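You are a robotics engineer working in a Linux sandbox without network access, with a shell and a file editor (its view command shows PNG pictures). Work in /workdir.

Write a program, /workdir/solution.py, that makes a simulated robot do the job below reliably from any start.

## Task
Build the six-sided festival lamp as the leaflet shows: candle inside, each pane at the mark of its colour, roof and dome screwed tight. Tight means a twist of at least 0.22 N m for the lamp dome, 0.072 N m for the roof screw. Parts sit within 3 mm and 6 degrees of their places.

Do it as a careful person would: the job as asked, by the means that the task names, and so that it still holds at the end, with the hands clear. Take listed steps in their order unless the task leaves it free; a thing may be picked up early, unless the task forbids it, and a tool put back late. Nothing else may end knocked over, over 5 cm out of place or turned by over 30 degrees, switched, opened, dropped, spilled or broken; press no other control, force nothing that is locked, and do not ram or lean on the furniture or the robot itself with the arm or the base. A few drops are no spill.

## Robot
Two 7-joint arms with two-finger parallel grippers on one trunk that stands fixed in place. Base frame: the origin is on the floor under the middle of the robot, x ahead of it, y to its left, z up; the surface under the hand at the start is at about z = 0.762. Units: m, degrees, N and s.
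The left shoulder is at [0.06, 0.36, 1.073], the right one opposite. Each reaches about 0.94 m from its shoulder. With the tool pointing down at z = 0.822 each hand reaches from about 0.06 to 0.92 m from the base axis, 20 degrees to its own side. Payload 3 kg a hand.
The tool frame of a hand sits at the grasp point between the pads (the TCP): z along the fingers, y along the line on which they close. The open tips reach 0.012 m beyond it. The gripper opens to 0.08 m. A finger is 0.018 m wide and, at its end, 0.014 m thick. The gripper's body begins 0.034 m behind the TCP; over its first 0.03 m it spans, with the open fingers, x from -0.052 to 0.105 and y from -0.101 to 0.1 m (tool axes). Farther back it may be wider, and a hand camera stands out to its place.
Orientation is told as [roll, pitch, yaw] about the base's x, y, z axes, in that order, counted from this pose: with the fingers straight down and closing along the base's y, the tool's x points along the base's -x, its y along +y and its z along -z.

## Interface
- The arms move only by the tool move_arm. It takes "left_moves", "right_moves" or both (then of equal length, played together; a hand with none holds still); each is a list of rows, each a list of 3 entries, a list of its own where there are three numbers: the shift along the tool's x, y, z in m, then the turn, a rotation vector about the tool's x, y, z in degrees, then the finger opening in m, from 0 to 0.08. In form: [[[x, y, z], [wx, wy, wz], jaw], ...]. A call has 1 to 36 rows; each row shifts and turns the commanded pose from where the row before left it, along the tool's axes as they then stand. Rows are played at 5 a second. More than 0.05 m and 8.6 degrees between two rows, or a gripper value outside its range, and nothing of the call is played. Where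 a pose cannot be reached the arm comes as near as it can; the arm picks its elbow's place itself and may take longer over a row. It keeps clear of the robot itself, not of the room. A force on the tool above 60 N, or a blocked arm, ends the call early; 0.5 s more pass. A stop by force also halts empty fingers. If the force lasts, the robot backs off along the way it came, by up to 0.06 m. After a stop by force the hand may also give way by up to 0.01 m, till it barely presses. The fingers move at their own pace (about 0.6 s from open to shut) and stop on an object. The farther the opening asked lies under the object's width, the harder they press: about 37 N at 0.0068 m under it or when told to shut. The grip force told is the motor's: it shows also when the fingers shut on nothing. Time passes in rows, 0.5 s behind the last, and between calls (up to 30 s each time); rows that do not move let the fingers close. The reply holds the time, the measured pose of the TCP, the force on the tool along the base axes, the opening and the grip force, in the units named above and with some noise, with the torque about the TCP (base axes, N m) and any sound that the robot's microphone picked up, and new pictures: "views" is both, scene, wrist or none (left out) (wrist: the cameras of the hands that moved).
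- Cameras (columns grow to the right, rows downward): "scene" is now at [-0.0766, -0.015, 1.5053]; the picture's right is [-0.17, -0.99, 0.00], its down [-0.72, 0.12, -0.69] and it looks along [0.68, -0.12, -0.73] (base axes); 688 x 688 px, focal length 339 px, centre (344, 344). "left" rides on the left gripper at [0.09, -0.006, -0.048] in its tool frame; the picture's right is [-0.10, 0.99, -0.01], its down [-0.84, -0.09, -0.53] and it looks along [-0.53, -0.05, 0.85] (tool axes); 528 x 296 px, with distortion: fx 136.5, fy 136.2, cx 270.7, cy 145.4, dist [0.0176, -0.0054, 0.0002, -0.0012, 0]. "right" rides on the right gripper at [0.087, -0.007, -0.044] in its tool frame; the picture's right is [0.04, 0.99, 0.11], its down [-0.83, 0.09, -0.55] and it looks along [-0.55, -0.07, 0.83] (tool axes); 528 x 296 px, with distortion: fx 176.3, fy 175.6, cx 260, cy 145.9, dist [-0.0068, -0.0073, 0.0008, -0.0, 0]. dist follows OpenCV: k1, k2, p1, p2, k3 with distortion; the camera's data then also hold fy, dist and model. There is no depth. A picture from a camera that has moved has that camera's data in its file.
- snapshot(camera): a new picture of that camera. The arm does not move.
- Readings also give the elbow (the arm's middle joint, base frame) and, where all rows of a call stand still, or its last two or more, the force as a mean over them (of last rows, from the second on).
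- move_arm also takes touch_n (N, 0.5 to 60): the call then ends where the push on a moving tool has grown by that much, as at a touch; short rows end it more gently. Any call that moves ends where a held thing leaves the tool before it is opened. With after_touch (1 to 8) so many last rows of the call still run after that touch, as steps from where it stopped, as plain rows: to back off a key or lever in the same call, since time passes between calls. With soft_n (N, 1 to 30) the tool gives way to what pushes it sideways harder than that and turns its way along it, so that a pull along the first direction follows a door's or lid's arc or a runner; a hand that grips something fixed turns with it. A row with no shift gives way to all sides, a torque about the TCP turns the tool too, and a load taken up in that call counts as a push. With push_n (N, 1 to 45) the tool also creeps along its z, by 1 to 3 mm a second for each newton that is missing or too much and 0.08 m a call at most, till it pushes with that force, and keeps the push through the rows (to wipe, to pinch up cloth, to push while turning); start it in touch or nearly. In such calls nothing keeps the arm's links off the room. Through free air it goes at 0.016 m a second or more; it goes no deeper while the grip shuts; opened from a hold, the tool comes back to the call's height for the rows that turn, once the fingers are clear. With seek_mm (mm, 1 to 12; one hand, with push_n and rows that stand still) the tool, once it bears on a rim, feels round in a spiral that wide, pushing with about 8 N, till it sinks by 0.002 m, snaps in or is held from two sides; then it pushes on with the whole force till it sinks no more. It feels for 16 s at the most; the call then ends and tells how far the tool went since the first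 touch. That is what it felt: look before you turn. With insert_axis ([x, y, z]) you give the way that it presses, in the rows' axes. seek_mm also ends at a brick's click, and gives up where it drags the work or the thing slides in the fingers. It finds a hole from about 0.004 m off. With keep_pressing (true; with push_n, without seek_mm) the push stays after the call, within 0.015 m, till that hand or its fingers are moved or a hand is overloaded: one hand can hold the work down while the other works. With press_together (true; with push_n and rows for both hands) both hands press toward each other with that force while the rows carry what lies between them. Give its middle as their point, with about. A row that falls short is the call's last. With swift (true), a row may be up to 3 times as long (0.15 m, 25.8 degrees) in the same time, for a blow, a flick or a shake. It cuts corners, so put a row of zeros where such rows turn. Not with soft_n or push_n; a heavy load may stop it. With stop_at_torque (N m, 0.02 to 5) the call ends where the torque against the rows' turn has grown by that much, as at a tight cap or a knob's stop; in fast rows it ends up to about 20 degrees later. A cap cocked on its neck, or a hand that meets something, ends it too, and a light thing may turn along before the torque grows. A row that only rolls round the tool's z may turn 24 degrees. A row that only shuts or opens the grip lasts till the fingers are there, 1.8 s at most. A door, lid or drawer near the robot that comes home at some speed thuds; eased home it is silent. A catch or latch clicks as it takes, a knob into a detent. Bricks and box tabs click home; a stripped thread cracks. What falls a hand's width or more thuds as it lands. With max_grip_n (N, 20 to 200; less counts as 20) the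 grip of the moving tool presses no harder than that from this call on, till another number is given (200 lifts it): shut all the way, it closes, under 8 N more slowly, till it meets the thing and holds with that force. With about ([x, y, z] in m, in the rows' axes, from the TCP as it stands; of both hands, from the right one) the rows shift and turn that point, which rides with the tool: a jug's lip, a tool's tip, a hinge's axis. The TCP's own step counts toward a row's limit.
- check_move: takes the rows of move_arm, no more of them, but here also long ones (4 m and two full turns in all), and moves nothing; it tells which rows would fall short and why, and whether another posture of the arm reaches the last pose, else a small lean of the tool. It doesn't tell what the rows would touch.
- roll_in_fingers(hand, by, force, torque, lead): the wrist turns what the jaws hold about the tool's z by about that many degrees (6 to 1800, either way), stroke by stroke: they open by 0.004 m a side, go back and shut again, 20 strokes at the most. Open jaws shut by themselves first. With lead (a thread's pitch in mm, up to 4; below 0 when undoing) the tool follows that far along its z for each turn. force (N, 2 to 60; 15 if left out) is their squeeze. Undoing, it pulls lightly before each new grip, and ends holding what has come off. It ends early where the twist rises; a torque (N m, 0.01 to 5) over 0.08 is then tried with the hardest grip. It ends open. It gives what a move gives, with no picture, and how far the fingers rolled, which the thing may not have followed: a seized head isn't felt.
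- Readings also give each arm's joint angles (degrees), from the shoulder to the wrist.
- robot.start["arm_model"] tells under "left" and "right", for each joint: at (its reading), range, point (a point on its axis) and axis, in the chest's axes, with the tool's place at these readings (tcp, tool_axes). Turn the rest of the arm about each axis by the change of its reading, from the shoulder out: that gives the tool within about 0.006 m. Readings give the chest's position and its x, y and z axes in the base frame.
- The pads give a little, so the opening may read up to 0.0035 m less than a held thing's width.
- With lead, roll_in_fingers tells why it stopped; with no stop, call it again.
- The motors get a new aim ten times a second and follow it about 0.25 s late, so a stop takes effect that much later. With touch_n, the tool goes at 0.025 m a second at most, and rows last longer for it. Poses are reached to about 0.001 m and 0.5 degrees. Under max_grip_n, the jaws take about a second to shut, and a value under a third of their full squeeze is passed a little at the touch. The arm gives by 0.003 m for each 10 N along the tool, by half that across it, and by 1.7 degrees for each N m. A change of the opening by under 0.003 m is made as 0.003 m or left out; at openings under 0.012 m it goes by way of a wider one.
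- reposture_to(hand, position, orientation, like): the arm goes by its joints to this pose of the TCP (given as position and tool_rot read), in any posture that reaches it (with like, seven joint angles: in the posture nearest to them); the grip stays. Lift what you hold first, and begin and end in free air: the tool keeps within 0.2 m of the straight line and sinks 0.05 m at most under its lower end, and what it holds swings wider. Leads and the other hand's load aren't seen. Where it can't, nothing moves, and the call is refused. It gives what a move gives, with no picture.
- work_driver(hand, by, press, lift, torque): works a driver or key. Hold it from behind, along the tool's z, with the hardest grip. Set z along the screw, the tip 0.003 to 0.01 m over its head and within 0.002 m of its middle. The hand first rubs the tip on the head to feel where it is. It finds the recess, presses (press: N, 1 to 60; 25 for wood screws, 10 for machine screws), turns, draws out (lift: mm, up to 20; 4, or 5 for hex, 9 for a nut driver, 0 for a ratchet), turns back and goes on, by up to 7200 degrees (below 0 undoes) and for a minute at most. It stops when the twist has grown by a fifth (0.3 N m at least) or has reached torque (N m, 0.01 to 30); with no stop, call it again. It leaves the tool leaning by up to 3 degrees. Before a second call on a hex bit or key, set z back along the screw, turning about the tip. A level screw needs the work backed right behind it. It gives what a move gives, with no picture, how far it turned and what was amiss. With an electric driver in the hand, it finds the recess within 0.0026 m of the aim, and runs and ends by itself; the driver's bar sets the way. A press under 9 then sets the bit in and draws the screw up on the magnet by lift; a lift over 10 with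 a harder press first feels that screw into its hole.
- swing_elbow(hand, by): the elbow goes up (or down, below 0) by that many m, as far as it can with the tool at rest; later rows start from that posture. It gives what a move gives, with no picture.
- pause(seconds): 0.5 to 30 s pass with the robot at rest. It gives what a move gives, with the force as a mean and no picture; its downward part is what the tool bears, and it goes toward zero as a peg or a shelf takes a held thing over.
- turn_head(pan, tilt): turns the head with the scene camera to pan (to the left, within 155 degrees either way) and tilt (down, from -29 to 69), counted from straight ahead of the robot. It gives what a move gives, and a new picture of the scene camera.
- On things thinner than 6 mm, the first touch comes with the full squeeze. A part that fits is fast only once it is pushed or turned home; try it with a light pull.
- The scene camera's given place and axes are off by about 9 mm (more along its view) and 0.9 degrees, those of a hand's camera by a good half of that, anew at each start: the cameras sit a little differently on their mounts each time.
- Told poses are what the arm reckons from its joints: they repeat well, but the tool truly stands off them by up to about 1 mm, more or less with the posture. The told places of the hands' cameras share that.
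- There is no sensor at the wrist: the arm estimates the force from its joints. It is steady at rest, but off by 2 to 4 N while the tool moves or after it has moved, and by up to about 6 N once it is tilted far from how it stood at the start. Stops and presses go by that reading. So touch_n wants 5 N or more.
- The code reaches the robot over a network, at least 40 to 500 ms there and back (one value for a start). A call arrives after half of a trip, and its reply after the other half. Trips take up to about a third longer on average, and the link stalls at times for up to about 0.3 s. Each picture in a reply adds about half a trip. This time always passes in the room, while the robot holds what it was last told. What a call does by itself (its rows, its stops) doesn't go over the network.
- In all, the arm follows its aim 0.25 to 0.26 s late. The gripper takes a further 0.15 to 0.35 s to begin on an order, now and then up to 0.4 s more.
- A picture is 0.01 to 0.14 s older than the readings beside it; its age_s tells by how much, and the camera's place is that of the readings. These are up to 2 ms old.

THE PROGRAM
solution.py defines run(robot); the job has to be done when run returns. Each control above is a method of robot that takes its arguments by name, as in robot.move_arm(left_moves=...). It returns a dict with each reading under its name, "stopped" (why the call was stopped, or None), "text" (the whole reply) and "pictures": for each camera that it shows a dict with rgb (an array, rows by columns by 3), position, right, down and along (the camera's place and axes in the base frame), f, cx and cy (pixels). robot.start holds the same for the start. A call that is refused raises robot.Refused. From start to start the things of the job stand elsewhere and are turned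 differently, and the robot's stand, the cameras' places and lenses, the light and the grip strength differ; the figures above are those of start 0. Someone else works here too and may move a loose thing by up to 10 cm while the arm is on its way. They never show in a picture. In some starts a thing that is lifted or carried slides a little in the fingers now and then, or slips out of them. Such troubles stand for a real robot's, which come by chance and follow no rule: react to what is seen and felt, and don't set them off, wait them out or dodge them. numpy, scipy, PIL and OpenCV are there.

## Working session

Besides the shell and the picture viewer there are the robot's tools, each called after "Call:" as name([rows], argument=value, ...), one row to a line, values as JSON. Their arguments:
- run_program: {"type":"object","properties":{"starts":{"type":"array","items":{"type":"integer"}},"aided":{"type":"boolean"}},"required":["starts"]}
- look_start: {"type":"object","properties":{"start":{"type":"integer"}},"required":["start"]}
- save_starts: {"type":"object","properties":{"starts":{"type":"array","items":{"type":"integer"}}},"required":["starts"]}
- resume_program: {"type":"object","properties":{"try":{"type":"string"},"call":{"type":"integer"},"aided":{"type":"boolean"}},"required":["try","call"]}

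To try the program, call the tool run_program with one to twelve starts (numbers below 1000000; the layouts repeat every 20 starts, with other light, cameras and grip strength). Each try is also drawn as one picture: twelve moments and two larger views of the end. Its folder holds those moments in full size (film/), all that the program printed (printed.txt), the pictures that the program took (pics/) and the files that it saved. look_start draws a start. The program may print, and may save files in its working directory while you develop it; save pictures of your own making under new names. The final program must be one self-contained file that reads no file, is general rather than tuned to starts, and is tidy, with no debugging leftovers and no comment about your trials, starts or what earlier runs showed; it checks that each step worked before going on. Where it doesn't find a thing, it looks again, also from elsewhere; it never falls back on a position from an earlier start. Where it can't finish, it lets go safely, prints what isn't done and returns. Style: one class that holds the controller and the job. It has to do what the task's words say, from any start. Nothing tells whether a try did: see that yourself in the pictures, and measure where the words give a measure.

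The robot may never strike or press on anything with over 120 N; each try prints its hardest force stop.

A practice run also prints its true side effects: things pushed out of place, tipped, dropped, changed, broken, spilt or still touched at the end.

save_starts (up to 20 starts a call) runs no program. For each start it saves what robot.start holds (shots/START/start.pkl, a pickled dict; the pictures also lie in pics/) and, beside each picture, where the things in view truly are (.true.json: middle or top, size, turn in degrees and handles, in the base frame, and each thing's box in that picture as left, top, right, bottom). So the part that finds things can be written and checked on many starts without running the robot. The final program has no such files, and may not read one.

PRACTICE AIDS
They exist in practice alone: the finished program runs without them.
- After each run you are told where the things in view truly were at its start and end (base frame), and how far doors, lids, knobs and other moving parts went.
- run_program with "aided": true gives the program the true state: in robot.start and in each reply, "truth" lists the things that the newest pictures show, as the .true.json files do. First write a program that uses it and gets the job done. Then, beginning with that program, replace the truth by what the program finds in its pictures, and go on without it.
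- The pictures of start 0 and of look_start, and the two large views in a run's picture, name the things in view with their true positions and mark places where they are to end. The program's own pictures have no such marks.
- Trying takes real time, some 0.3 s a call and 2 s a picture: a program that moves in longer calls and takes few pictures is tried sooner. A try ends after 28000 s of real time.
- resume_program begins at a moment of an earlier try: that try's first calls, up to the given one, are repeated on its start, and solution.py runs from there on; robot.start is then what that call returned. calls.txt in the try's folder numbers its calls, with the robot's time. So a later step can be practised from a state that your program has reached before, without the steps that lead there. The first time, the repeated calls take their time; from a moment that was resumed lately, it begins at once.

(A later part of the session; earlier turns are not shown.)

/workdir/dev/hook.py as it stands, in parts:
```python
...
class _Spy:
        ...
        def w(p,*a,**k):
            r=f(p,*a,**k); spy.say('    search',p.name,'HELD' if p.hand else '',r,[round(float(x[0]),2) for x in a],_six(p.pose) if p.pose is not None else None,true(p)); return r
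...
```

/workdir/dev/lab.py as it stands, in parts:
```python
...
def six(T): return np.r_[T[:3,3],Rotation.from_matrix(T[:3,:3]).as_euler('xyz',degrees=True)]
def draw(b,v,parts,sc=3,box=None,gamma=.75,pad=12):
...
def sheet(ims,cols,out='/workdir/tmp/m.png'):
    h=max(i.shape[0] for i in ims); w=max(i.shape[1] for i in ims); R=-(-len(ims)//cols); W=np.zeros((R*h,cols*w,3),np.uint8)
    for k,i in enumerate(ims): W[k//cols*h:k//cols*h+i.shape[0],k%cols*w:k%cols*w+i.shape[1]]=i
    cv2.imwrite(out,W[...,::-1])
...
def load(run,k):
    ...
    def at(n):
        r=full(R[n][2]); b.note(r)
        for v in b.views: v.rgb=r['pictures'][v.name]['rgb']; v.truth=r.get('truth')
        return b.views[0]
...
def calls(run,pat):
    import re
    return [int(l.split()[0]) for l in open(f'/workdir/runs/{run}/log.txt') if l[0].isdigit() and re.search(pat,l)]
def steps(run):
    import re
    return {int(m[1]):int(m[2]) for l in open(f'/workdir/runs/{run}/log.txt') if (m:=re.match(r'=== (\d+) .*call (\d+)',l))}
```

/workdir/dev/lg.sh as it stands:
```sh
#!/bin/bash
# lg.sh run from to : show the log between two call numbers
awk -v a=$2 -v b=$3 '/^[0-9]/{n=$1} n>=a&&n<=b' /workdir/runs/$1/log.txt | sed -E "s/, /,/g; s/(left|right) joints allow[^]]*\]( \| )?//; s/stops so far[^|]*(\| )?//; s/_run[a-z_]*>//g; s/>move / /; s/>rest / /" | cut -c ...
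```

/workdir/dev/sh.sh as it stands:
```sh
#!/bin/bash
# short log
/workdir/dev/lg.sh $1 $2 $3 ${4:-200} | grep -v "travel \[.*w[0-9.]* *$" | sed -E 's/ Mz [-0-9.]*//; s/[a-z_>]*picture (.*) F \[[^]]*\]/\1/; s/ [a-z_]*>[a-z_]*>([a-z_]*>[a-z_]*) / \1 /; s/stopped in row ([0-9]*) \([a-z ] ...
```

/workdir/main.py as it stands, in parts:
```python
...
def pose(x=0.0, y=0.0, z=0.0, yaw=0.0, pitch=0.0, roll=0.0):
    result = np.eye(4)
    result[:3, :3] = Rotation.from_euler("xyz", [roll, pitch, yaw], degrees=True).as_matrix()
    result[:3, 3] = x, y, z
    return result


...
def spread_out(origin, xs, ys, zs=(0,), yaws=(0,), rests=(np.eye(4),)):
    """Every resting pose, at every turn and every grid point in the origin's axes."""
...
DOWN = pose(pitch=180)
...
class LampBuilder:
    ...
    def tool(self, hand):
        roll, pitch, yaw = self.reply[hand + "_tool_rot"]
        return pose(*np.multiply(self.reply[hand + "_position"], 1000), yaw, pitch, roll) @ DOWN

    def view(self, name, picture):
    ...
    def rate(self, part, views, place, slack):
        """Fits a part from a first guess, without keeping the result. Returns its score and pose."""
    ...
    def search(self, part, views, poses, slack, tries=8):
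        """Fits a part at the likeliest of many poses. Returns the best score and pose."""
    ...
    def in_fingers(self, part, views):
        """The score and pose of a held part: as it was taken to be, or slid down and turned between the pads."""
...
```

View /workdir/tmp/m.png

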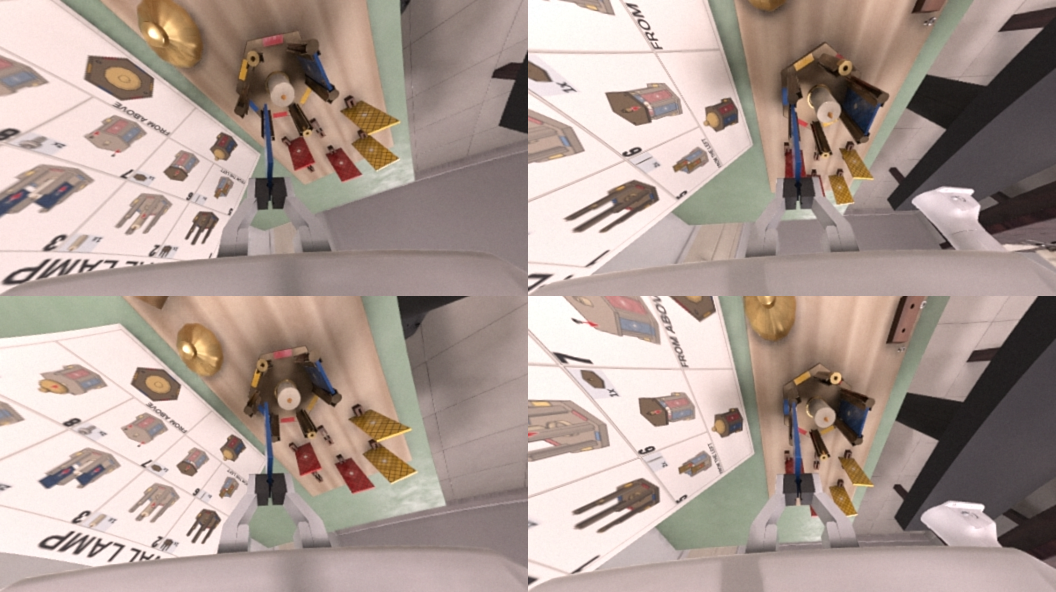

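```bash
cd /workdir; n=$(grep -B1 -m1 "catches" runs/048_start66/log.txt | head -1 | cut -d' ' -f1); dev/sh.sh 048_start66 $((n-16)) $((n+58)) 150 | grep -v "settle\|PIC" | cut -c1-125; echo; n=$(grep -B1 -m1 "catches" runs/064_start140/log.txt | head -1 | cut -d' ' -f1); dev/sh.sh 064_start140 $((n-19)) $((n+18)) 150 | grep -v "settle\|PIC" | cut -c1-125
```

```text
124 t252 r take_by_top>take [685.1,3.9,843.7] [0.4,-0.1,-9.8] F [0.2,0.0,-0.3] w22.1  
125 t254 r take>grip [685.1,3.8,843.7] [0.4,-0.1,-9.8] F [0.2,0.0,-0.4] w3.8  
126 t256 r lift>lift [684.6,4.0,919.0] [0.4,-0.1,-9.8] F [-0.9,-0.8,-2.0] w3.8  
    search red pane HELD True [0.68,0.65] [-0.5,0.3,94.0,180.0,-0.3,-0.5] 
    search frame  True [0.87,0.77] [628.6,-153.5,749.4,0.0,0.1,-2.7] 
134 t269 r fit_pane>thread [593.3,-198.3,965.3] [0.0,7.1,146.7] F [-2.5,0.3,0.0] w3.8  
135 t272 r fit_pane>thread [587.3,-194.7,965.5] [0.0,7.6,146.7] F [0.4,-0.2,-2.0] w3.8  r8 TOUCH
136 t274 r lift>lift [588.4,-194.9,960.4] [0.1,7.4,146.7] F [1.8,-1.9,-1.3] w3.8  
137 t275 r fit_pane>thread [597.6,-201.0,956.7] [0.0,0.0,146.9] F [-0.4,0.1,-0.6] w3.8  
138 t277 r fit_pane>thread [597.8,-201.2,953.0] [-0.1,0.0,146.8] F [0.5,-0.4,-1.6] w3.8  r5 TOUCH
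139 t278 r fit_pane>lift>lift [597.7,-201.3,979.7] [-0.1,0.0,146.8] F [-0.4,-0.6,-1.2] w3.8  
!!! Trouble with pane 3: the red pane catches 12 mm down its grooves
    search red pane HELD True [0.66,0.68] [-0.5,0.4,93.9,179.9,-0.3,-0.6] 
    search frame  True [0.9,0.79] [628.0,-153.3,749.3,0.0,0.1,-3.2] 
147 t289 r fit_pane>thread [592.3,-198.1,964.7] [-0.1,7.4,146.4] F [-1.7,0.3,-1.1] w3.8  
148 t291 r fit_pane>thread [586.4,-194.6,965.5] [0.1,7.4,146.4] F [1.9,-2.1,-1.0] w3.8  
149 t293 r lift>lift [586.0,-194.9,959.3] [0.1,7.4,146.4] F [1.2,-1.7,-0.2] w3.8  
150 t294 r fit_pane>thread [595.8,-199.8,956.0] [-0.1,0.0,146.0] F [-1.5,-0.2,-1.7] w3.8  
151 t296 r fit_pane>thread [596.1,-200.1,953.5] [-0.1,0.0,146.0] F [-2.4,-1.4,0.1] w3.8  r5 TOUCH
152 t298 r fit_pane>lift>lift [596.3,-199.8,978.7] [-0.2,0.0,146.0] F [0.3,0.0,-2.1] w3.8  
!!! Trouble with pane 3: the red pane catches 12 mm down its grooves
    search red pane HELD True [0.74,0.71] [-0.3,0.5,94.0,179.9,-0.2,-0.6] 
    search frame  True [0.88,0.76] [626.8,-153.3,749.1,0.0,0.1,-4.0] 
159 t308 r fit_pane>thread [592.1,-198.3,964.2] [-0.2,7.3,145.8] F [-1.3,0.8,-1.9] w3.8  
160 t310 r fit_pane>thread [586.4,-194.1,964.8] [0.1,7.0,145.4] F [-0.2,-0.4,-2.1] w3.8  
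161 t312 r lift>lift [585.8,-194.1,959.9] [0.0,7.0,145.4] F [-0.5,-0.6,-2.3] w3.8  
162 t313 r fit_pane>thread [595.2,-200.0,956.1] [-0.2,0.3,145.6] F [-1.6,0.2,-1.6] w3.8  
163 t315 r fit_pane>thread [595.3,-200.0,953.3] [0.1,0.4,145.4] F [-0.7,0.1,-0.4] w3.8  r6 TOUCH
164 t316 r fit_pane>lift>lift [595.3,-200.2,979.2] [-0.2,-0.3,145.5] F [-1.6,-0.1,-0.9] w3.8  
!!! Trouble with pane 3: the red pane catches 12 mm down its grooves
    search red pane HELD True [0.66,0.7] [-0.0,0.3,93.9,180.0,0.0,-0.5] 
    search frame  True [0.89,0.79] [626.5,-153.3,749.2,0.0,0.1,-4.2] 
171 t326 r fit_pane>thread [588.3,-196.3,964.4] [-0.1,6.9,145.1] F [-0.7,-1.1,-0.5] w3.8  
172 t329 r fit_pane>thread [583.4,-192.4,964.0] [0.0,7.3,145.6] F [0.2,-2.7,-1.0] w3.8  
173 t331 r lift>lift [582.6,-192.7,958.4] [0.1,7.0,145.6] F [-2.0,-2.3,-0.3] w3.8  
174 t332 r fit_pane>thread [592.3,-197.8,957.1] [0.2,-0.3,145.2] F [-0.9,-1.8,-1.8] w3.8  
175 t334 r fit_pane>thread [592.3,-198.9,944.8] [-0.2,0.0,145.5] F [-2.7,-2.4,-0.6] w3.8  
176 t338 r fit_pane>thread [592.5,-199.0,868.7] [-0.3,-0.1,145.4] F [-1.4,-4.5,-0.2] w3.8  
177 t340 r fit_pane>thread [592.9,-199.0,859.7] [-0.1,-0.8,145.4] F [0.4,-1.4,0.5] w3.8  r8 TOUCH
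178 t341 r fit_pane>let_go>grip [592.4,-198.4,859.9] [0.3,-0.1,145.4] F [-0.6,-0.4,-0.8] w22.1  
179 t342 r lift>lift [592.4,-198.4,899.8] [0.2,-0.1,145.4] F [0.3,-0.3,-0.3] w22.1  
=== 5 pane 4 (call 181)
    search red pane  True [0.84,0.39] [621.5,130.6,749.1,-0.5,-0.2,172.3] 
188 t358 r take_by_top>take [622.0,129.4,842.6] [0.8,0.2,-7.5] F [0.2,0.8,-1.5] w22.1  
189 t359 r take>grip [621.9,129.2,842.4] [0.8,0.2,-7.5] F [0.1,0.6,-1.3] w3.8  
190 t361 r lift>lift [621.6,129.3,918.0] [0.8,0.2,-7.5] F [-0.1,-1.2,-1.2] w3.8  
    search red pane HELD True [0.72,0.72] [0.6,0.6,92.9,179.6,0.4,0.2] 
    search frame  True [0.8,0.68] [625.0,-152.2,749.4,0.0,0.1,-5.1] 

206 t404 r take>grip [498.2,166.8,867.3] [0.1,0.3,34.1] F [0.0,0.2,2.0] w4.1  
207 t406 r lift>lift [497.7,166.3,942.1] [0.1,0.3,34.1] F [0.6,-0.3,-0.3] w4.1  
    search yellow pane HELD True [0.88] [0.1,0.0,94.9,-180.0,-0.0,-179.8] 
    search frame  True [0.92,0.81] [606.5,-123.6,772.6,0.0,0.0,-0.4] 
217 t419 r fit_pane>thread [639.8,-170.4,989.0] [0.2,7.1,30.0] F [-0.1,1.1,1.1] w4.1  
218 t422 r fit_pane>thread [645.5,-167.3,988.9] [-0.1,7.2,29.9] F [-2.2,-0.4,0.9] w4.1  
219 t423 r lift>lift [645.7,-167.2,983.9] [-0.1,7.5,29.9] F [-3.4,-1.8,2.4] w4.1  
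220 t425 r fit_pane>thread [635.9,-173.0,981.2] [0.2,-0.4,29.6] F [0.1,0.4,2.0] w4.1  
221 t427 r fit_pane>thread [634.8,-172.9,977.1] [-0.2,-0.1,30.1] F [1.2,0.2,2.0] w4.1  r7 TOUCH
222 t429 r fit_pane>thread [635.7,-173.1,976.8] [-0.2,-0.1,29.6] F [-0.6,1.5,2.0] w4.1  r8 TOUCH
223 t431 r fit_pane>thread [636.5,-172.4,976.4] [0.0,0.1,30.0] F [0.5,1.5,1.0] w4.1  r8 TOUCH
224 t434 r fit_pane>thread [637.1,-172.2,975.6] [0.0,0.0,30.0] F [-0.1,1.4,1.9] w4.1  r8 TOUCH
225 t435 r fit_pane>lift>lift [636.9,-173.0,1003.4] [0.0,0.0,30.0] F [0.6,0.8,-0.5] w4.1  
!!! Trouble with pane 6: the yellow pane catches 14 mm down its grooves
    search yellow pane HELD True [0.9] [1.3,-0.1,95.2,179.9,-0.8,-179.8] 
    search frame  True [0.9,0.79] [606.3,-123.4,772.7,0.0,0.0,-0.3] 
233 t446 r fit_pane>thread [640.2,-170.0,989.2] [0.1,6.3,29.7] F [-0.3,0.7,3.1] w4.1  
234 t448 r fit_pane>thread [646.2,-166.4,988.4] [0.1,6.3,29.6] F [-0.3,0.0,1.5] w4.1  
235 t450 r lift>lift [646.3,-166.6,983.7] [0.1,6.3,29.6] F [-1.6,-0.4,2.7] w4.1  
236 t451 r fit_pane>thread [636.1,-172.3,981.8] [0.1,-0.9,30.0] F [0.1,0.5,1.0] w4.1  
237 t453 r fit_pane>thread [636.1,-172.5,969.0] [0.2,-0.8,30.1] F [-0.6,1.5,2.3] w4.1  
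238 t457 r fit_pane>thread [635.9,-172.8,892.9] [0.3,-0.8,29.6] F [-0.2,0.0,3.6] w4.1  
239 t459 r fit_pane>thread [635.5,-172.3,883.3] [-0.1,-0.7,29.6] F [-2.5,0.8,1.3] w4.1  r8 TOUCH
240 t461 r fit_pane>let_go>grip [635.5,-172.3,883.3] [-0.1,-0.7,29.6] F [-2.0,1.2,1.6] w21.8  
241 t462 r lift>lift [635.5,-172.3,923.6] [-0.1,-0.7,29.6] F [0.2,0.9,0.1] w21.8  
=== 8 checking the frame (call 243)
```

```bash
cd /workdir; ls runs/072_start306/pics | tr '\n' ' ' | cut -c1-1800; echo; awk '$1>=125 && $1<=215 {printf "%s:%s%s ", $1,$2,($4=="move_arm"?"":"("substr($4,1,5)")")}' runs/072_start306/calls.txt
```

```text
000_left.json 000_left.png 000_right.json 000_right.png 000_scene.json 000_scene.png 004_left.json 004_left.png 006_left.json 006_left.png 009_left.json 009_left.png 011_left.json 011_left.png 014_left.json 014_left.png 016_left.json 016_left.png 019_left.json 019_left.png 026_right.json 026_right.png 028_right.json 028_right.png 031_right.json 031_right.png 033_right.json 033_right.png 036_right.json 036_right.png 038_right.json 038_right.png 041_right.json 041_right.png 045_right.json 045_right.png 048_right.json 048_right.png 057_right.json 057_right.png 059_right.json 059_right.png 070_right.json 070_right.png 078_left.json 078_left.png 080_left.json 080_left.png 089_left.json 089_left.png 091_left.json 091_left.png 109_left.json 109_left.png 114_right.json 114_right.png 116_right.json 116_right.png 127_right.json 127_right.png 129_right.json 129_right.png 145_right.json 145_right.png 149_right.json 149_right.png 151_right.json 151_right.png 159_right.json 159_right.png 161_right.json 161_right.png 177_right.json 177_right.png 181_right.json 181_right.png 183_right.json 183_right.png 191_right.json 191_right.png 193_right.json 193_right.png 207_right.json 207_right.png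 209_right.json 209_right.png 227_right.json 227_right.png 229_right.json 229_right.png 244_right.json 244_right.png 246_right.json 246_right.png 263_right.json 263_right.png 265_right.json 265_right.png 282_right.json 282_right.png 284_right.json 284_right.png 299_right.json 299_right.png 301_right.json 301_right.png 316_right.json 316_right.png 318_right.json 318_right.png 335_right.json 335_right.png 337_right.json 337_right.png 354_right.json 354_right.png 356_right.json 356_right.png 

125:243.6 126:246.2 127:247.4 128:249.4 129:250.0(check) 130:254.1 131:254.9 132:257.2 133:258.1 134:259.9 135:260.7 136:261.5 137:262.3 138:263.4 139:265.5 140:267.3 141:268.8 142:270.8 143:274.6 144:276.7 145:277.9 146:279.1 147:281.3 148:282.1 149:282.3(check) 150:285.5 151:286.3 152:288.6 153:289.4 154:290.8 155:293.4 156:294.6 157:296.6 158:297.1(check) 159:301.2 160:302.0 161:304.4 162:305.1 163:306.9 164:308.1 165:310.1 166:311.9 167:313.3 168:315.3 169:317.6 170:319.9 171:322.1 172:323.1 173:323.4(check) 174:325.6 175:326.4 176:328.8 177:329.6 178:331.3 179:332.1 180:332.9 181:333.7 182:334.9 183:337.1 184:338.9 185:340.3 186:342.3 187:344.5 188:346.8 189:348.9 190:349.9 191:350.2(check) 192:352.5 193:353.3 194:355.7 195:356.5 196:358.3 197:359.1 198:360.3 199:362.5 200:364.3 201:365.7 202:367.8 203:369.9 204:372.0 205:374.3 206:375.3 207:375.6(check) 208:377.9 209:378.7 210:381.0 211:381.8 212:383.7 213:384.5 214:385.3 215:386.1 
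```

```bash
cd /workdir && sed -n 1,200p src/30_see.py
```

```text
class LampBuilder:
    def __init__(self, robot):
        self.robot = robot
        self.cameras = {}
        self.openings = dict.fromkeys(SIDE, 80)
        self.board = None
        self.marks = []
        self.empty = list(PANE_ORDER)
        self.misses = []
        round_slack = (8, 8, 0.7, 0.1, 0.1, 0.1)
        self.frame = thing("frame", FRAME, "dark", turns=range(-24, 25, 8), seat=pose(), least=0.48)
        self.candle = thing("candle", CANDLE, "pale", grid=4, slack=round_slack,
                            height=75.5, shifts=(0, -4), opening=56, width=37.5, force=25,
                            falls=[(90, 0)], holds=[across(pose(z=height)) for height in (15, 28)])
        self.panes = [thing(tone + " pane", PANE, tone, grid=4, turns=range(0, 180, 10), slack=(6, 6, 1, 2.5, 2.5, 10),
                            height=94, grasps=(0, 180), opening=22, width=4, nudges=cycle(NUDGES),
                            falls=[(90, 0), (78, 0), (60, 0), (40, 0), (20, 0), (86, 20), (86, -20)],
                            holds=[across(end @ pose(z=height), tilt) for end in (pose(), pose(z=PANE.top, pitch=180))
                                   for height in (32, 42, 22, 52, 12) for tilt in (0, 13, -13, 26)])
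                      for tone in 2 * ("red", "yellow", "blue")]
        self.roof = thing("roof", ROOF, "wood", grid=6, turns=range(0, 60, 6), guises=(60, 120),
                          height=24.5, opening=40, width=15.6, bulk=45, perches=[ROOF_SEAT])
        self.screws = [thing("screw", SCREW, "steel", grid=1.5, levels=(0, 9), guises=range(24, 360, 24),
                             perches=(POST_TOP - 1, ROOF_SEAT + 10), slack=round_slack, least=0.44, distance=150,
                             height=19, shifts=(0, 4, -4, 6.5, -6.5), opening=15, width=7.7, force=25, least_room=-1,
                             falls=[(74, 0)], fallen_slack=(3, 3, 0.3, 0.5, 0.5, 10),
                             holds=[across(pose(z=11, pitch=180), -16) @ pose(7.5, 0, 2)])
                       for _ in SCREW_POSTS]
        self.dome = thing("dome", DOME, "brass", turns=(0, 15), least=0.38,
                          height=55, opening=45, width=25.8, bulk=20, perches=[ROOF_SEAT + 15])
        self.driver = thing("screwdriver", DRIVER, "green", turns=range(0, 180, 15), levels=[6], guises=[90], least=0.4,
                            slack=(8, 8, 1, 1.5, 1.5, 10),
                            height=198, grasps=(90, 270), opening=70, width=42.2, force=200)
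        self.block = thing("tool block", BLOCK, "wood", turns=range(0, 180, 10))
        self.holder = thing("screw holder", HOLDER, "russet", grid=4, turns=range(0, 180, 15))
        self.stands = [thing("pane stand", STAND, "russet", grid=3, least=0.5) for _ in self.panes]
        self.parts = [self.frame, self.driver, self.block, self.candle, self.roof, self.dome, self.holder,
                      *self.panes, *self.screws, *self.stands]
        self.note(robot.start)

    # ------------------------------------------------------------ pictures

    def note(self, reply):
        """Takes in a reply's readings and pictures."""
        self.reply = reply
        self.views = [self.view(name, picture) for name, picture in (reply.get("pictures") or {}).items()]
        return reply

    def tool(self, hand):
        roll, pitch, yaw = self.reply[hand + "_tool_rot"]
        return pose(*np.multiply(self.reply[hand + "_position"], 1000), yaw, pitch, roll) @ DOWN

    def view(self, name, picture):
        told = pose(*np.multiply(picture["position"], 1000))
        told[:3, :3] = Rotation.from_matrix(np.c_[picture["right"], picture["down"], picture["along"]]).as_matrix()
        if name not in self.cameras:
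            mount = inv(self.tool(name)) @ told if name in SIDE else np.eye(4)
            self.cameras[name] = SimpleNamespace(told=mount, mount=mount, error=np.zeros(6), white=np.ones(3))
        camera = self.cameras[name]
        image = cv2.GaussianBlur(np.asarray(picture["rgb"], np.float32), (0, 0), 0.6)
        slopes = [cv2.Scharr(image, -1, *order, scale=1 / 32) for order in ((1, 0), (0, 1))]
        return SimpleNamespace(
            name=name, camera=camera, tool=told @ inv(camera.told), image=image, slopes=slopes, maps={},
            sparkle=abs(cv2.cornerMinEigenVal(image.mean(2), 3)) + 1e-6,
            grain=np.percentile(norm(slopes[0], axis=2), 40), jaw=1000 * self.reply.get(name + "_grip_width", 0),
            lens=np.r_[picture["f"], picture.get("fy", picture["f"]), picture["cx"] - 0.5, picture["cy"] - 0.5,
                       picture.get("dist", np.zeros(5))].tolist())

    @staticmethod
    def project(view, points):
        """The pixels of points, and which of them lie in the picture."""
        x, y, z = np.moveaxis(carry(inv(view.tool @ view.camera.mount).astype(points.dtype), points), -1, 0)
        x, y = x / np.maximum(z, 1), y / np.maximum(z, 1)
        fx, fy, cx, cy, k1, k2, p1, p2, k3 = view.lens
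        r2 = np.minimum(x * x + y * y, 5)
        gain = 1 + r2 * (k1 + r2 * (k2 + r2 * k3))
        u = fx * (x * gain + 2 * p1 * x * y + p2 * (r2 + 2 * x * x)) + cx
        v = fy * (y * gain + 2 * p2 * x * y + p1 * (r2 + 2 * y * y)) + cy
        rows, columns = view.image.shape[:2]
        return np.stack([u, v], -1), (z > 10) & (r2 < 3) & (u > 3) & (u < columns - 4) & (v > 3) & (v < rows - 4)

    @staticmethod
    def sample(image, pixels):
        grid = pixels.reshape(len(pixels), -1, 2).astype(np.float32)
        return cv2.remap(image, grid, None, cv2.INTER_CUBIC).reshape(*pixels.shape[:-1], -1)

    @staticmethod
    def fingers(jaw):
        return [thing("finger", FINGER, "dark", pose=pose(yaw=yaw) @ pose(y=jaw / 2), hand=True) for yaw in (0, 180)]

    @staticmethod
    def seen_at(part, view):
        return view.tool @ part.pose if part.hand else part.pose

    @staticmethod
    def hidden(model, eye, points):
        """Which points a model hides from an eye, all in the model's axes."""
        rays = points - eye
        ways, result = unit(rays), np.zeros(len(points), bool)
        for planes, (centre, radius) in zip(model.planes, model.balls):
            centre = centre - eye
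            near = np.flatnonzero(~result & (centre @ centre - (ways @ centre) ** 2 < radius ** 2))
            if len(near):
                rate = rays[near] @ planes[:, :3].T + 1e-9
                cross = -(planes[:, :3] @ eye + planes[:, 3] + 0.1) / rate
                result[near] = np.where(rate < 0, cross, 0).max(1) < np.where(rate > 0, cross, 1).min(1)
        return result

    def facing(self, model, eye):
        """The numbers of a model's edge points that show as edges from an eye in the model's axes."""
        first, second = (((eye - model.points) * normals).sum(1) > 0 for normals in (model.first, model.second))
        shown = np.flatnonzero((first ^ second) | (first & model.sharp))
        return shown[~self.hidden(model, eye, model.points[shown])]

    def in_sight(self, view, points, without=None):
        """Which points lie in the picture with no known thing before them."""
        clear = self.project(view, points)[1]
        eye = (view.tool @ view.camera.mount)[:3, 3]
        things = [part for part in self.parts
                  if part.pose is not None and part.hand in (None, view.name) and part is not without]
        for thing in things + self.fingers(view.jaw) * (view.name in SIDE):
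            back = inv(self.seen_at(thing, view))
            clear[clear] = ~self.hidden(thing.shape, carry(back, eye), carry(back, points[clear]))
        return clear

    def outline(self, view, part):
        """The points on a part's edges that a view shows, and the edges' directions."""
        model, place = part.shape, self.seen_at(part, view)
        shown = self.facing(model, (inv(place) @ view.tool @ view.camera.mount)[:3, 3])
        shown = shown[self.in_sight(view, carry(place, model.points[shown]), without=part)]
        return carry(place, model.points[shown]), model.tangents[shown] @ place[:3, :3].T

    def match(self, view, points, tangents, reach):
        """For each edge point: the normal in the picture, and how far along it the picture's edge lies."""
        pixels = self.project(view, points)[0]
        along = unit(self.project(view, points + 0.1 * tangents)[0] - pixels)
        normals = along[:, ::-1] * [1, -1]
        steps = np.arange(-np.ceil(reach) - 0.5, np.ceil(reach) + 0.6, 0.5)
        line = pixels[:, None] + steps[:, None] * normals[:, None]
        slopes = np.stack([self.sample(slope, line) for slope in view.slopes], -1)
        across = norm(np.einsum("nscd,nd->nsc", slopes, normals), axis=2)
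        aslant = norm(np.einsum("nscd,nd->nsc", slopes, along), axis=2)[:, 1:-1]
        before, here, after = across[:, :-2], across[:, 1:-1], across[:, 2:]
        peaks = (here > before) & (here >= after) & (here > 1.7 * aslant) & (here > 2.5 * view.grain)
        best = np.arange(len(points)), (peaks * np.sqrt(here) * np.exp(-(steps[1:-1] / reach) ** 2)).argmax(1)
        bend = np.minimum(before[best] - 2 * here[best] + after[best], -1e-6)
        offsets = steps[best[1] + 1] + 0.25 * (before[best] - after[best]) / bend
        return pixels, normals, np.where(peaks[best], offsets, 1e3), here[best] / view.grain

    def equations(self, view, part, pivot, reach):
        """How a part's edges move in a view with its pose and the camera's errors, and how far they should."""
        points, tangents = self.outline(view, part)
        if not len(points):
            return np.zeros((0, 12)), np.zeros(0), np.zeros(0)
        pixels, normals, offsets, contrast = self.match(view, points, tangents, reach)
        push = np.stack([((self.project(view, points + step)[0] - pixels) * normals).sum(1)
                         for step in 0.01 * np.eye(3)], 1) / 0.01
        in_tool, push_in_tool = carry(inv(view.tool), points), push @ view.tool[:3, :3]
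        if part.hand:
            points, push = in_tool, push_in_tool
        rates = np.c_[push, np.radians(np.cross(points - pivot, push)), -push_in_tool,
                      -np.radians(np.cross(in_tool - view.camera.mount[:3, 3], push_in_tool))]
        crowd = cKDTree(np.c_[pixels, 3 * abs(normals)])
        weights = contrast ** 2 / (contrast ** 2 + 25) / crowd.query_ball_point(crowd.data, 2.0, return_length=True)
        return rates, offsets, weights

    @staticmethod
    def remount(camera, error):
        camera.error = error
        camera.mount = pose(*error[:3]) @ turn(error[3:], camera.told[:3, 3]) @ camera.told

    def fit(self, part, views, slack, reach=3.0, camera=None):
        """Lays a part's edges on the pictures' edges, within the slack of its six freedoms.

        With a camera, that camera's mount is fitted too. Returns the share of edges found.
        """
        start = part.pose
        pivot = np.zeros(3) if part.hand else start[:3, 3]
        spread = np.r_[slack, CAMERA_SLACK if camera else np.full(6, 1e-6)]
        state = np.r_[np.zeros(6), camera.error if camera else np.zeros(6)]
        for reach in np.r_[np.geomspace(reach, 1.5, int(3 + reach)), 1.5, 1.5]:
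            found = [self.equations(view, part, pivot + state[:3], reach) for view in views]
            score = np.mean(np.r_[[0] * 8, abs(np.concatenate([offsets for _, offsets, _ in found])) < 0.9])
            if camera:
                for view in views:
                    for finger in self.fingers(view.jaw):
                        rates, offsets, weights = self.equations(view, finger, 0, 2 * reach)
                        found.append((rates * (np.arange(12) >= 6) / 2, offsets / 2, weights / 2))
            rates, offsets, weights = map(np.concatenate, zip(*found))
            step = np.zeros(12)
            for _ in range(4):
                trust = 4 * weights * (offsets < 100) / (1 + (3 * (offsets - rates @ step) / reach) ** 2) ** 1.5
                step = np.linalg.solve(rates.T * trust @ rates + np.diag(spread ** -2.0),
                                       rates.T * trust @ offsets - state / spread ** 2)
            state = state + step
            part.pose = pose(*state[:3]) @ turn(state[3:6], pivot) @ start
            if camera:
                self.remount(camera, state[6:])
        return score
```

```bash
cd /workdir && sed -n 55,139p src/35_find.py; grep -A12 "^def spread_out" src/*.py | cut -d- -f2- | head -14; cat runs/072_start306/pics/193_right.json | tr -d ' \n' | cut -c1-600
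```

```text
                group = np.flatnonzero(aspects == aspect)
                shown = thinned(self.facing(part.shape, eyes[group].mean(0)), 48)
                points, tangents = part.shape.points[shown], part.shape.tangents[shown]
                for some in np.array_split(group, 1 + len(group) // 5000):
                    pixels, rows, columns, inside = self.pixels_of(view, carry(places[some], points))
                    along = self.project(view, carry(places[some], points + tangents))[0] - pixels
                    way = np.round(np.arctan2(along[..., 1], along[..., 0]) * (8 / np.pi)).astype(np.int32)
                    width = 1 + blur * view.lens[0] / norm(eyes[some], axis=1)[:, None]
                    close = [np.exp(-(self.edge_map(view)[(way + k) % 8, rows, columns] / width) ** 2) for k in (0, 4)]
                    hits[some] += ((close[0] - close[1] / 2) * inside).sum(1)
                    count[some] += inside.sum(1)
        return hits / (count + 15)

    def sparkle_score(self, part, views):
        """How well a part's silhouette covers a patch that sparkles. Steel mirrors, so its outline is faint."""
        total = count = 0
        for view in views:
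            shown = self.in_sight(view, carry(part.pose, part.shape.core), without=part).sum()
            if shown:
                cover = np.zeros(view.image.shape[:2], np.uint8)
                for corners in part.shape.bodies:
                    outline = cv2.convexHull(np.int32(16 * self.project(view, carry(part.pose, corners))[0]))
                    cv2.fillConvexPoly(cover, outline, 255, cv2.LINE_AA, shift=4)
                near = cv2.dilate(cover, np.ones((13, 13))) > 0
                sparkle = view.sparkle[near]
                seen, meant = sparkle / (sparkle + sparkle.mean()), cv2.GaussianBlur(cover, (0, 0), 1)[near]
                total += shown * unit(seen - seen.mean()) @ unit(meant - meant.mean())
                count += shown
        return total / (count + 1)

    def off_holder(self, part, poses):
        """For each pose: how far a part's axis keeps beside the screw holder. Over it, that is below zero."""
        ends = carry(inv(self.holder.pose) @ poses, box([0], [0], (0, part.shape.top)))
        return (abs(ends) - HOLDER.corners.max(0))[..., :2].max(-1).min(-1)

    def possible(self, part, poses):
        """Which poses of a part don't run into a known one of its kind.

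        A screw is on the holder or clear of it, and isn't the stud in the middle of the roof.
        """
        taken = [carry(twin.pose, part.shape.core)[:, :2] for twin in self.parts
                 if twin.name == part.name and twin is not part and twin.pose is not None]
        gaps, _ = cKDTree(np.reshape(taken, (-1, 2))).query(carry(poses, part.shape.core)[..., :2])
        result = gaps.min(-1) > 2.5 * part.grid
        if part.shape is SCREW and not part.hand:
            beside = self.off_holder(part, poses)
            result &= np.where(abs(poses[..., 2, 3] - self.board[2, 3] - STAND_TOP) < 12, beside < 7, beside > -2)
            result &= norm((poses - self.board)[..., :2, 3], axis=-1) > 18
        return result

    def rate(self, part, views, place, slack):
        """Fits a part from a first guess, without keeping the result. Returns its score and pose."""
        known, part.pose = part.pose, place.astype(float)
        score = self.fit(part, views, slack)
        if not part.hand:
            if part.tone == "steel":
                score = (score + self.sparkle_score(part, views)) / 2
            score *= min(1, 0.4 + self.tone_score(part, views, part.pose[None])[0])
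        place, part.pose = part.pose, known
        return score * self.possible(part, place), place

    def search(self, part, views, poses, slack, tries=8):
        """Fits a part at the likeliest of many poses. Returns the best score and pose."""
        tones = np.concatenate([self.tone_score(part, views, some) for some in np.array_split(poses, 8)])
        keep = tones >= 0.55 * tones.max()
        poses, results = poses[keep], []
        scores = self.edge_score(part, views, poses, 0.6 * part.grid) * (1 + tones[keep]) * self.possible(part, poses)
        middles = carry(poses, part.shape.core.mean(0))
        for _ in range(tries):
            best = scores.argmax()
            scores[norm(middles - middles[best], axis=1) < 1.8 * part.grid] = -np.inf
            results.append(self.rate(part, views, poses[best], slack))
        _, place = max(results, key=itemgetter(0))
        if part.seat is None and not part.hand:
            middle = carry(place, (0, 0, 0.6 * part.shape.top))
            results += [self.rate(part, views, turn((0, 0, yaw), middle) @ place, slack) for yaw in (0, *part.guises)]
        return max(results, key=itemgetter(0))

    @staticmethod
    def accept(part, *found, head_start=1.15):
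        """Takes the better of one or two scores and poses, if it is good enough. The first has a head start."""
        good = [(score * favour, place) for (score, place), favour in zip(found, (head_start, 1)) if score > part.least]
        if good:
            part.pose = max(good, key=itemgetter(0))[1]
        return bool(good)
src/10_head.py:def spread_out(origin, xs, ys, zs=(0,), yaws=(0,), rests=(np.eye(4),)):
    """Every resting pose, at every turn and every grid point in the origin's axes."""
    turns = np.array([origin @ pose(yaw=yaw) @ rest for yaw in yaws for rest in rests], np.float32)
    shifts = np.stack(np.meshgrid(xs, ys, zs), -1).reshape(-1, 1, 3) @ origin[:3, :3].T
    poses = np.tile(turns, (len(shifts), 1, 1, 1))
    poses[..., :3, 3] += shifts
    return poses.reshape(-1, 4, 4)


def box(xs, ys, zs):
    return np.array(list(product(xs, ys, zs)), float)


{"position":[0.7334,-0.1485,1.024],"right":[-0.5287,-0.8476,0.0463],"down":[-0.6495,0.4391,0.6208],"along":[-0.5465,0.2982,-0.7826],"f":125.7,"cx":267.2,"cy":141.3,"fy":125.8,"dist":[0.0139,0.0058,-0.0005,-0.0003,0],"model":"radial","age_s":0.026}
```

```bash
cd /workdir/dev && cat > t60.py <<'E'
from lab import *
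import json
b=load('073_start306',3); b.at(105); p=[q for q in b.panes if q.tone=='red'][0]
ims=[]
for q in b.parts:
    if q is not b.frame: q.pose=None
for n in (127,129,191,193,207,209,354,356):
    f=f'../runs/072_start306/pics/{n}_right'; j=json.load(open(f+'.json')); j['rgb']=cv2.imread(f+'.png')[...,::-1]
    b.reply['right_grip_width']=.0039
    v=b.view('right',j); v.rgb=j['rgb']; p.hand='right'; p.pose=inv(pose(z=94)@DOWN)
    s,P=b.in_fingers(p,[v]); print(n,six(v.tool@DOWN),round(s,2),six(P))
    ims.append(draw(b,v,[p],sc=4,box=np.array([235,85,300,200])))
sheet(ims,4)
E
python t60.py
```

```text
127 [ 664.59 -156.05  993.8    -0.12   -0.07   47.18] 0.71 [   0.94   -0.     92.53 -179.99   -0.58 -179.96]
129 [ 686.8  -155.98  979.26   -0.03   -0.32   87.46] 0.6 [  -0.13    0.14   92.28 -179.82    0.08 -179.95]
191 [ 648.72 -122.17  995.19   -0.16   -0.34  107.27] 0.71 [  -0.15    0.15   94.21 -179.94    0.09  179.59]
193 [ 660.93 -106.05  980.79   -0.03   -0.27  146.97] 0.7 [  19.74    0.43   97.95 -179.74  -12.12  176.68]
207 [ 647.44 -120.26 1006.48   -2.95    2.48  104.39] 0.73 [   0.23    0.66   94.08 -179.73   -0.14  179.23]
209 [ 660.57 -103.99  992.95   -1.23    3.75  143.63] 0.66 [   1.6     0.75   93.73 -179.57   -0.97  179.15]
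354 [ 648.98 -120.71 1003.58   -1.41    0.03  104.49] 0.64 [   0.51    0.21   94.27 -180.     -0.31  179.46]
356 [ 661.06 -104.27  988.69   -0.99    1.28  144.83] 0.57 [   2.57    0.63   93.14 -179.55   -1.56  179.86]
```

View /workdir/tmp/m.png

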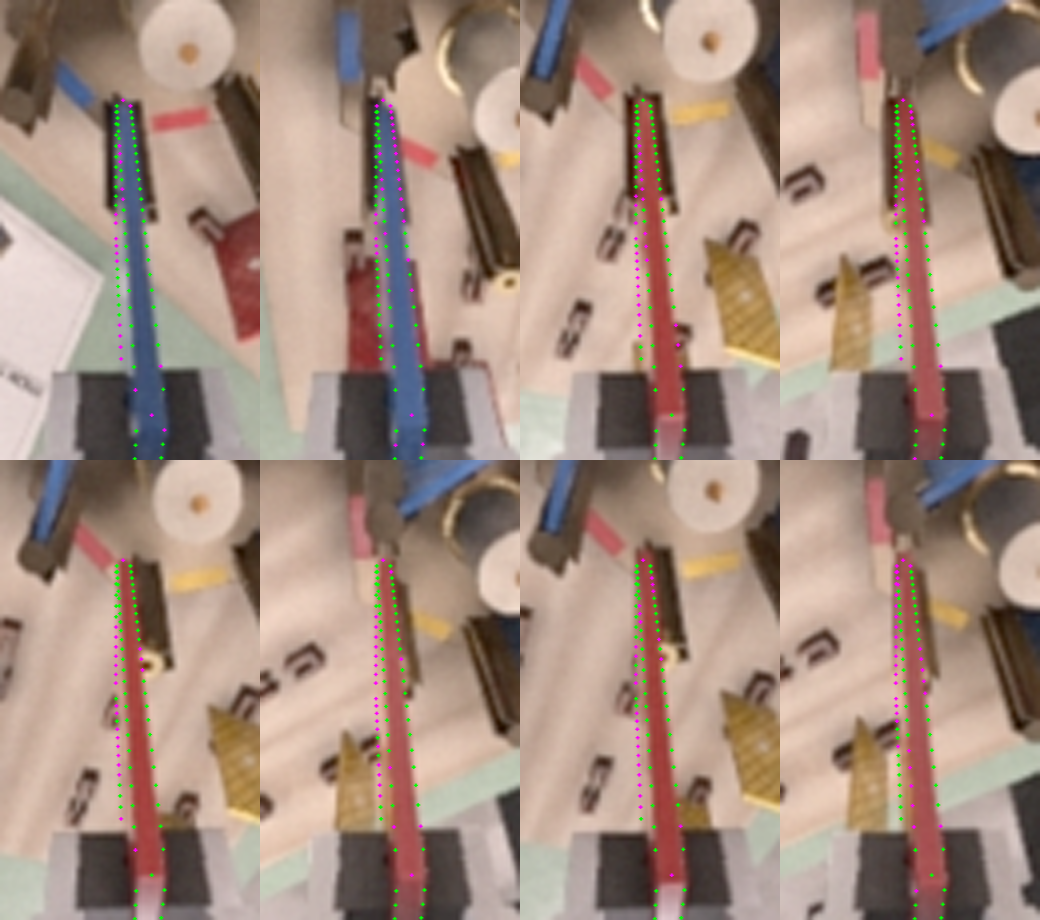

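```bash
cd /workdir; cd dev; nproc; cat > t61.py <<'E'
from lab import *
from multiprocessing import Pool
import re
def one(run):
    out=[]
    try: S=steps(run)
    except Exception: return out
    if 0 not in S: return out
    for k in range(2,8):
        if k not in S: continue
        end=S.get(k+1,9999)
        ns=[n for n in calls(run,r'picture.* w[234]\.\d PIC') if S[k]<n<=end][:2]
        if len(ns)<2: continue
        try:
            b=load(run,k); V=[b.at(n) for n in ns]
        except Exception as e: continue
        if V[0].name!=V[1].name: continue
        L=open(f'/workdir/runs/{run}/log.txt').read(); m=re.search(rf'\n{ns[1]} .*\n\s+search (\w+) pane HELD',L)
        if not m: continue
        p=[q for q in b.panes if q.tone==m[1]][0]
        for q in b.parts: q.pose=None
        p.hand=V[0].name; p.pose=inv(pose(z=94)@DOWN); sl=(.1,.4,1.5,.4,.2,1.5)
        r=[]
        for W in (V,V[1:]):
            st=b.rate(p,W,p.pose,sl); s=b.search(p,W,spread_out(pose(),[0],[0],np.arange(-4,21,2))@p.pose,sl,3)
            r+=[st[0],st[1][2,3],s[0],s[1][2,3]]
        out.append((run,k,V[0].name,np.array(r)))
    return out
if __name__=='__main__':
    import os
    runs=sorted(os.path.basename(d) for d in glob.glob('/workdir/runs/0[4-7]*') if os.path.exists(d+'/log.txt'))
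    with Pool(8) as P: R=sum(P.map(one,runs),[])
    pickle.dump(R,open('/workdir/tmp/t61.pkl','wb')); print(len(R))
    for run,k,h,r in R:
        if (r[2]>1.08*r[0] and abs(r[3]-94)>2.5) or (r[6]>1.08*r[4] and r[7]-94>2.5) or '306' in run: print(run,k,h,r)
    A=np.array([r[3] for r in R]); print(np.percentile(A[:,0],[0,1,5,50]),np.percentile(A[:,1],[0,1,50,99,100]))
E
OMP_NUM_THREADS=1 timeout 560 python t61.py
```

```text
2
473
043_start40 3 right [  0.7   94.01   0.76 113.35   0.68  94.12   0.68  94.12]
048_start66 2 left [  0.78  93.29   0.82 100.77   0.74  93.27   0.81 101.22]
052_start93 4 left [  0.68  93.91   0.8  111.22   0.6   93.89   0.61 110.79]
057_start129 7 right [  0.71  93.27   0.78 100.03   0.7   93.28   0.73  99.14]
064_start157 2 left [  0.72  93.97   0.75  94.96   0.68  93.99   0.75 108.29]
064_start157 5 right [ 0.83 94.94  0.86 96.74  0.8  94.89  0.88 96.81]
073_start306 2 left [ 0.79 93.75  0.8  94.58  0.74 93.77  0.74 93.77]
073_start306 3 right [  0.51  93.97   0.63 112.99   0.48  94.35   0.54 105.67]
[0.51 0.65 0.7  0.8 ] [92.18 92.5  93.83 95.08 95.39]
```

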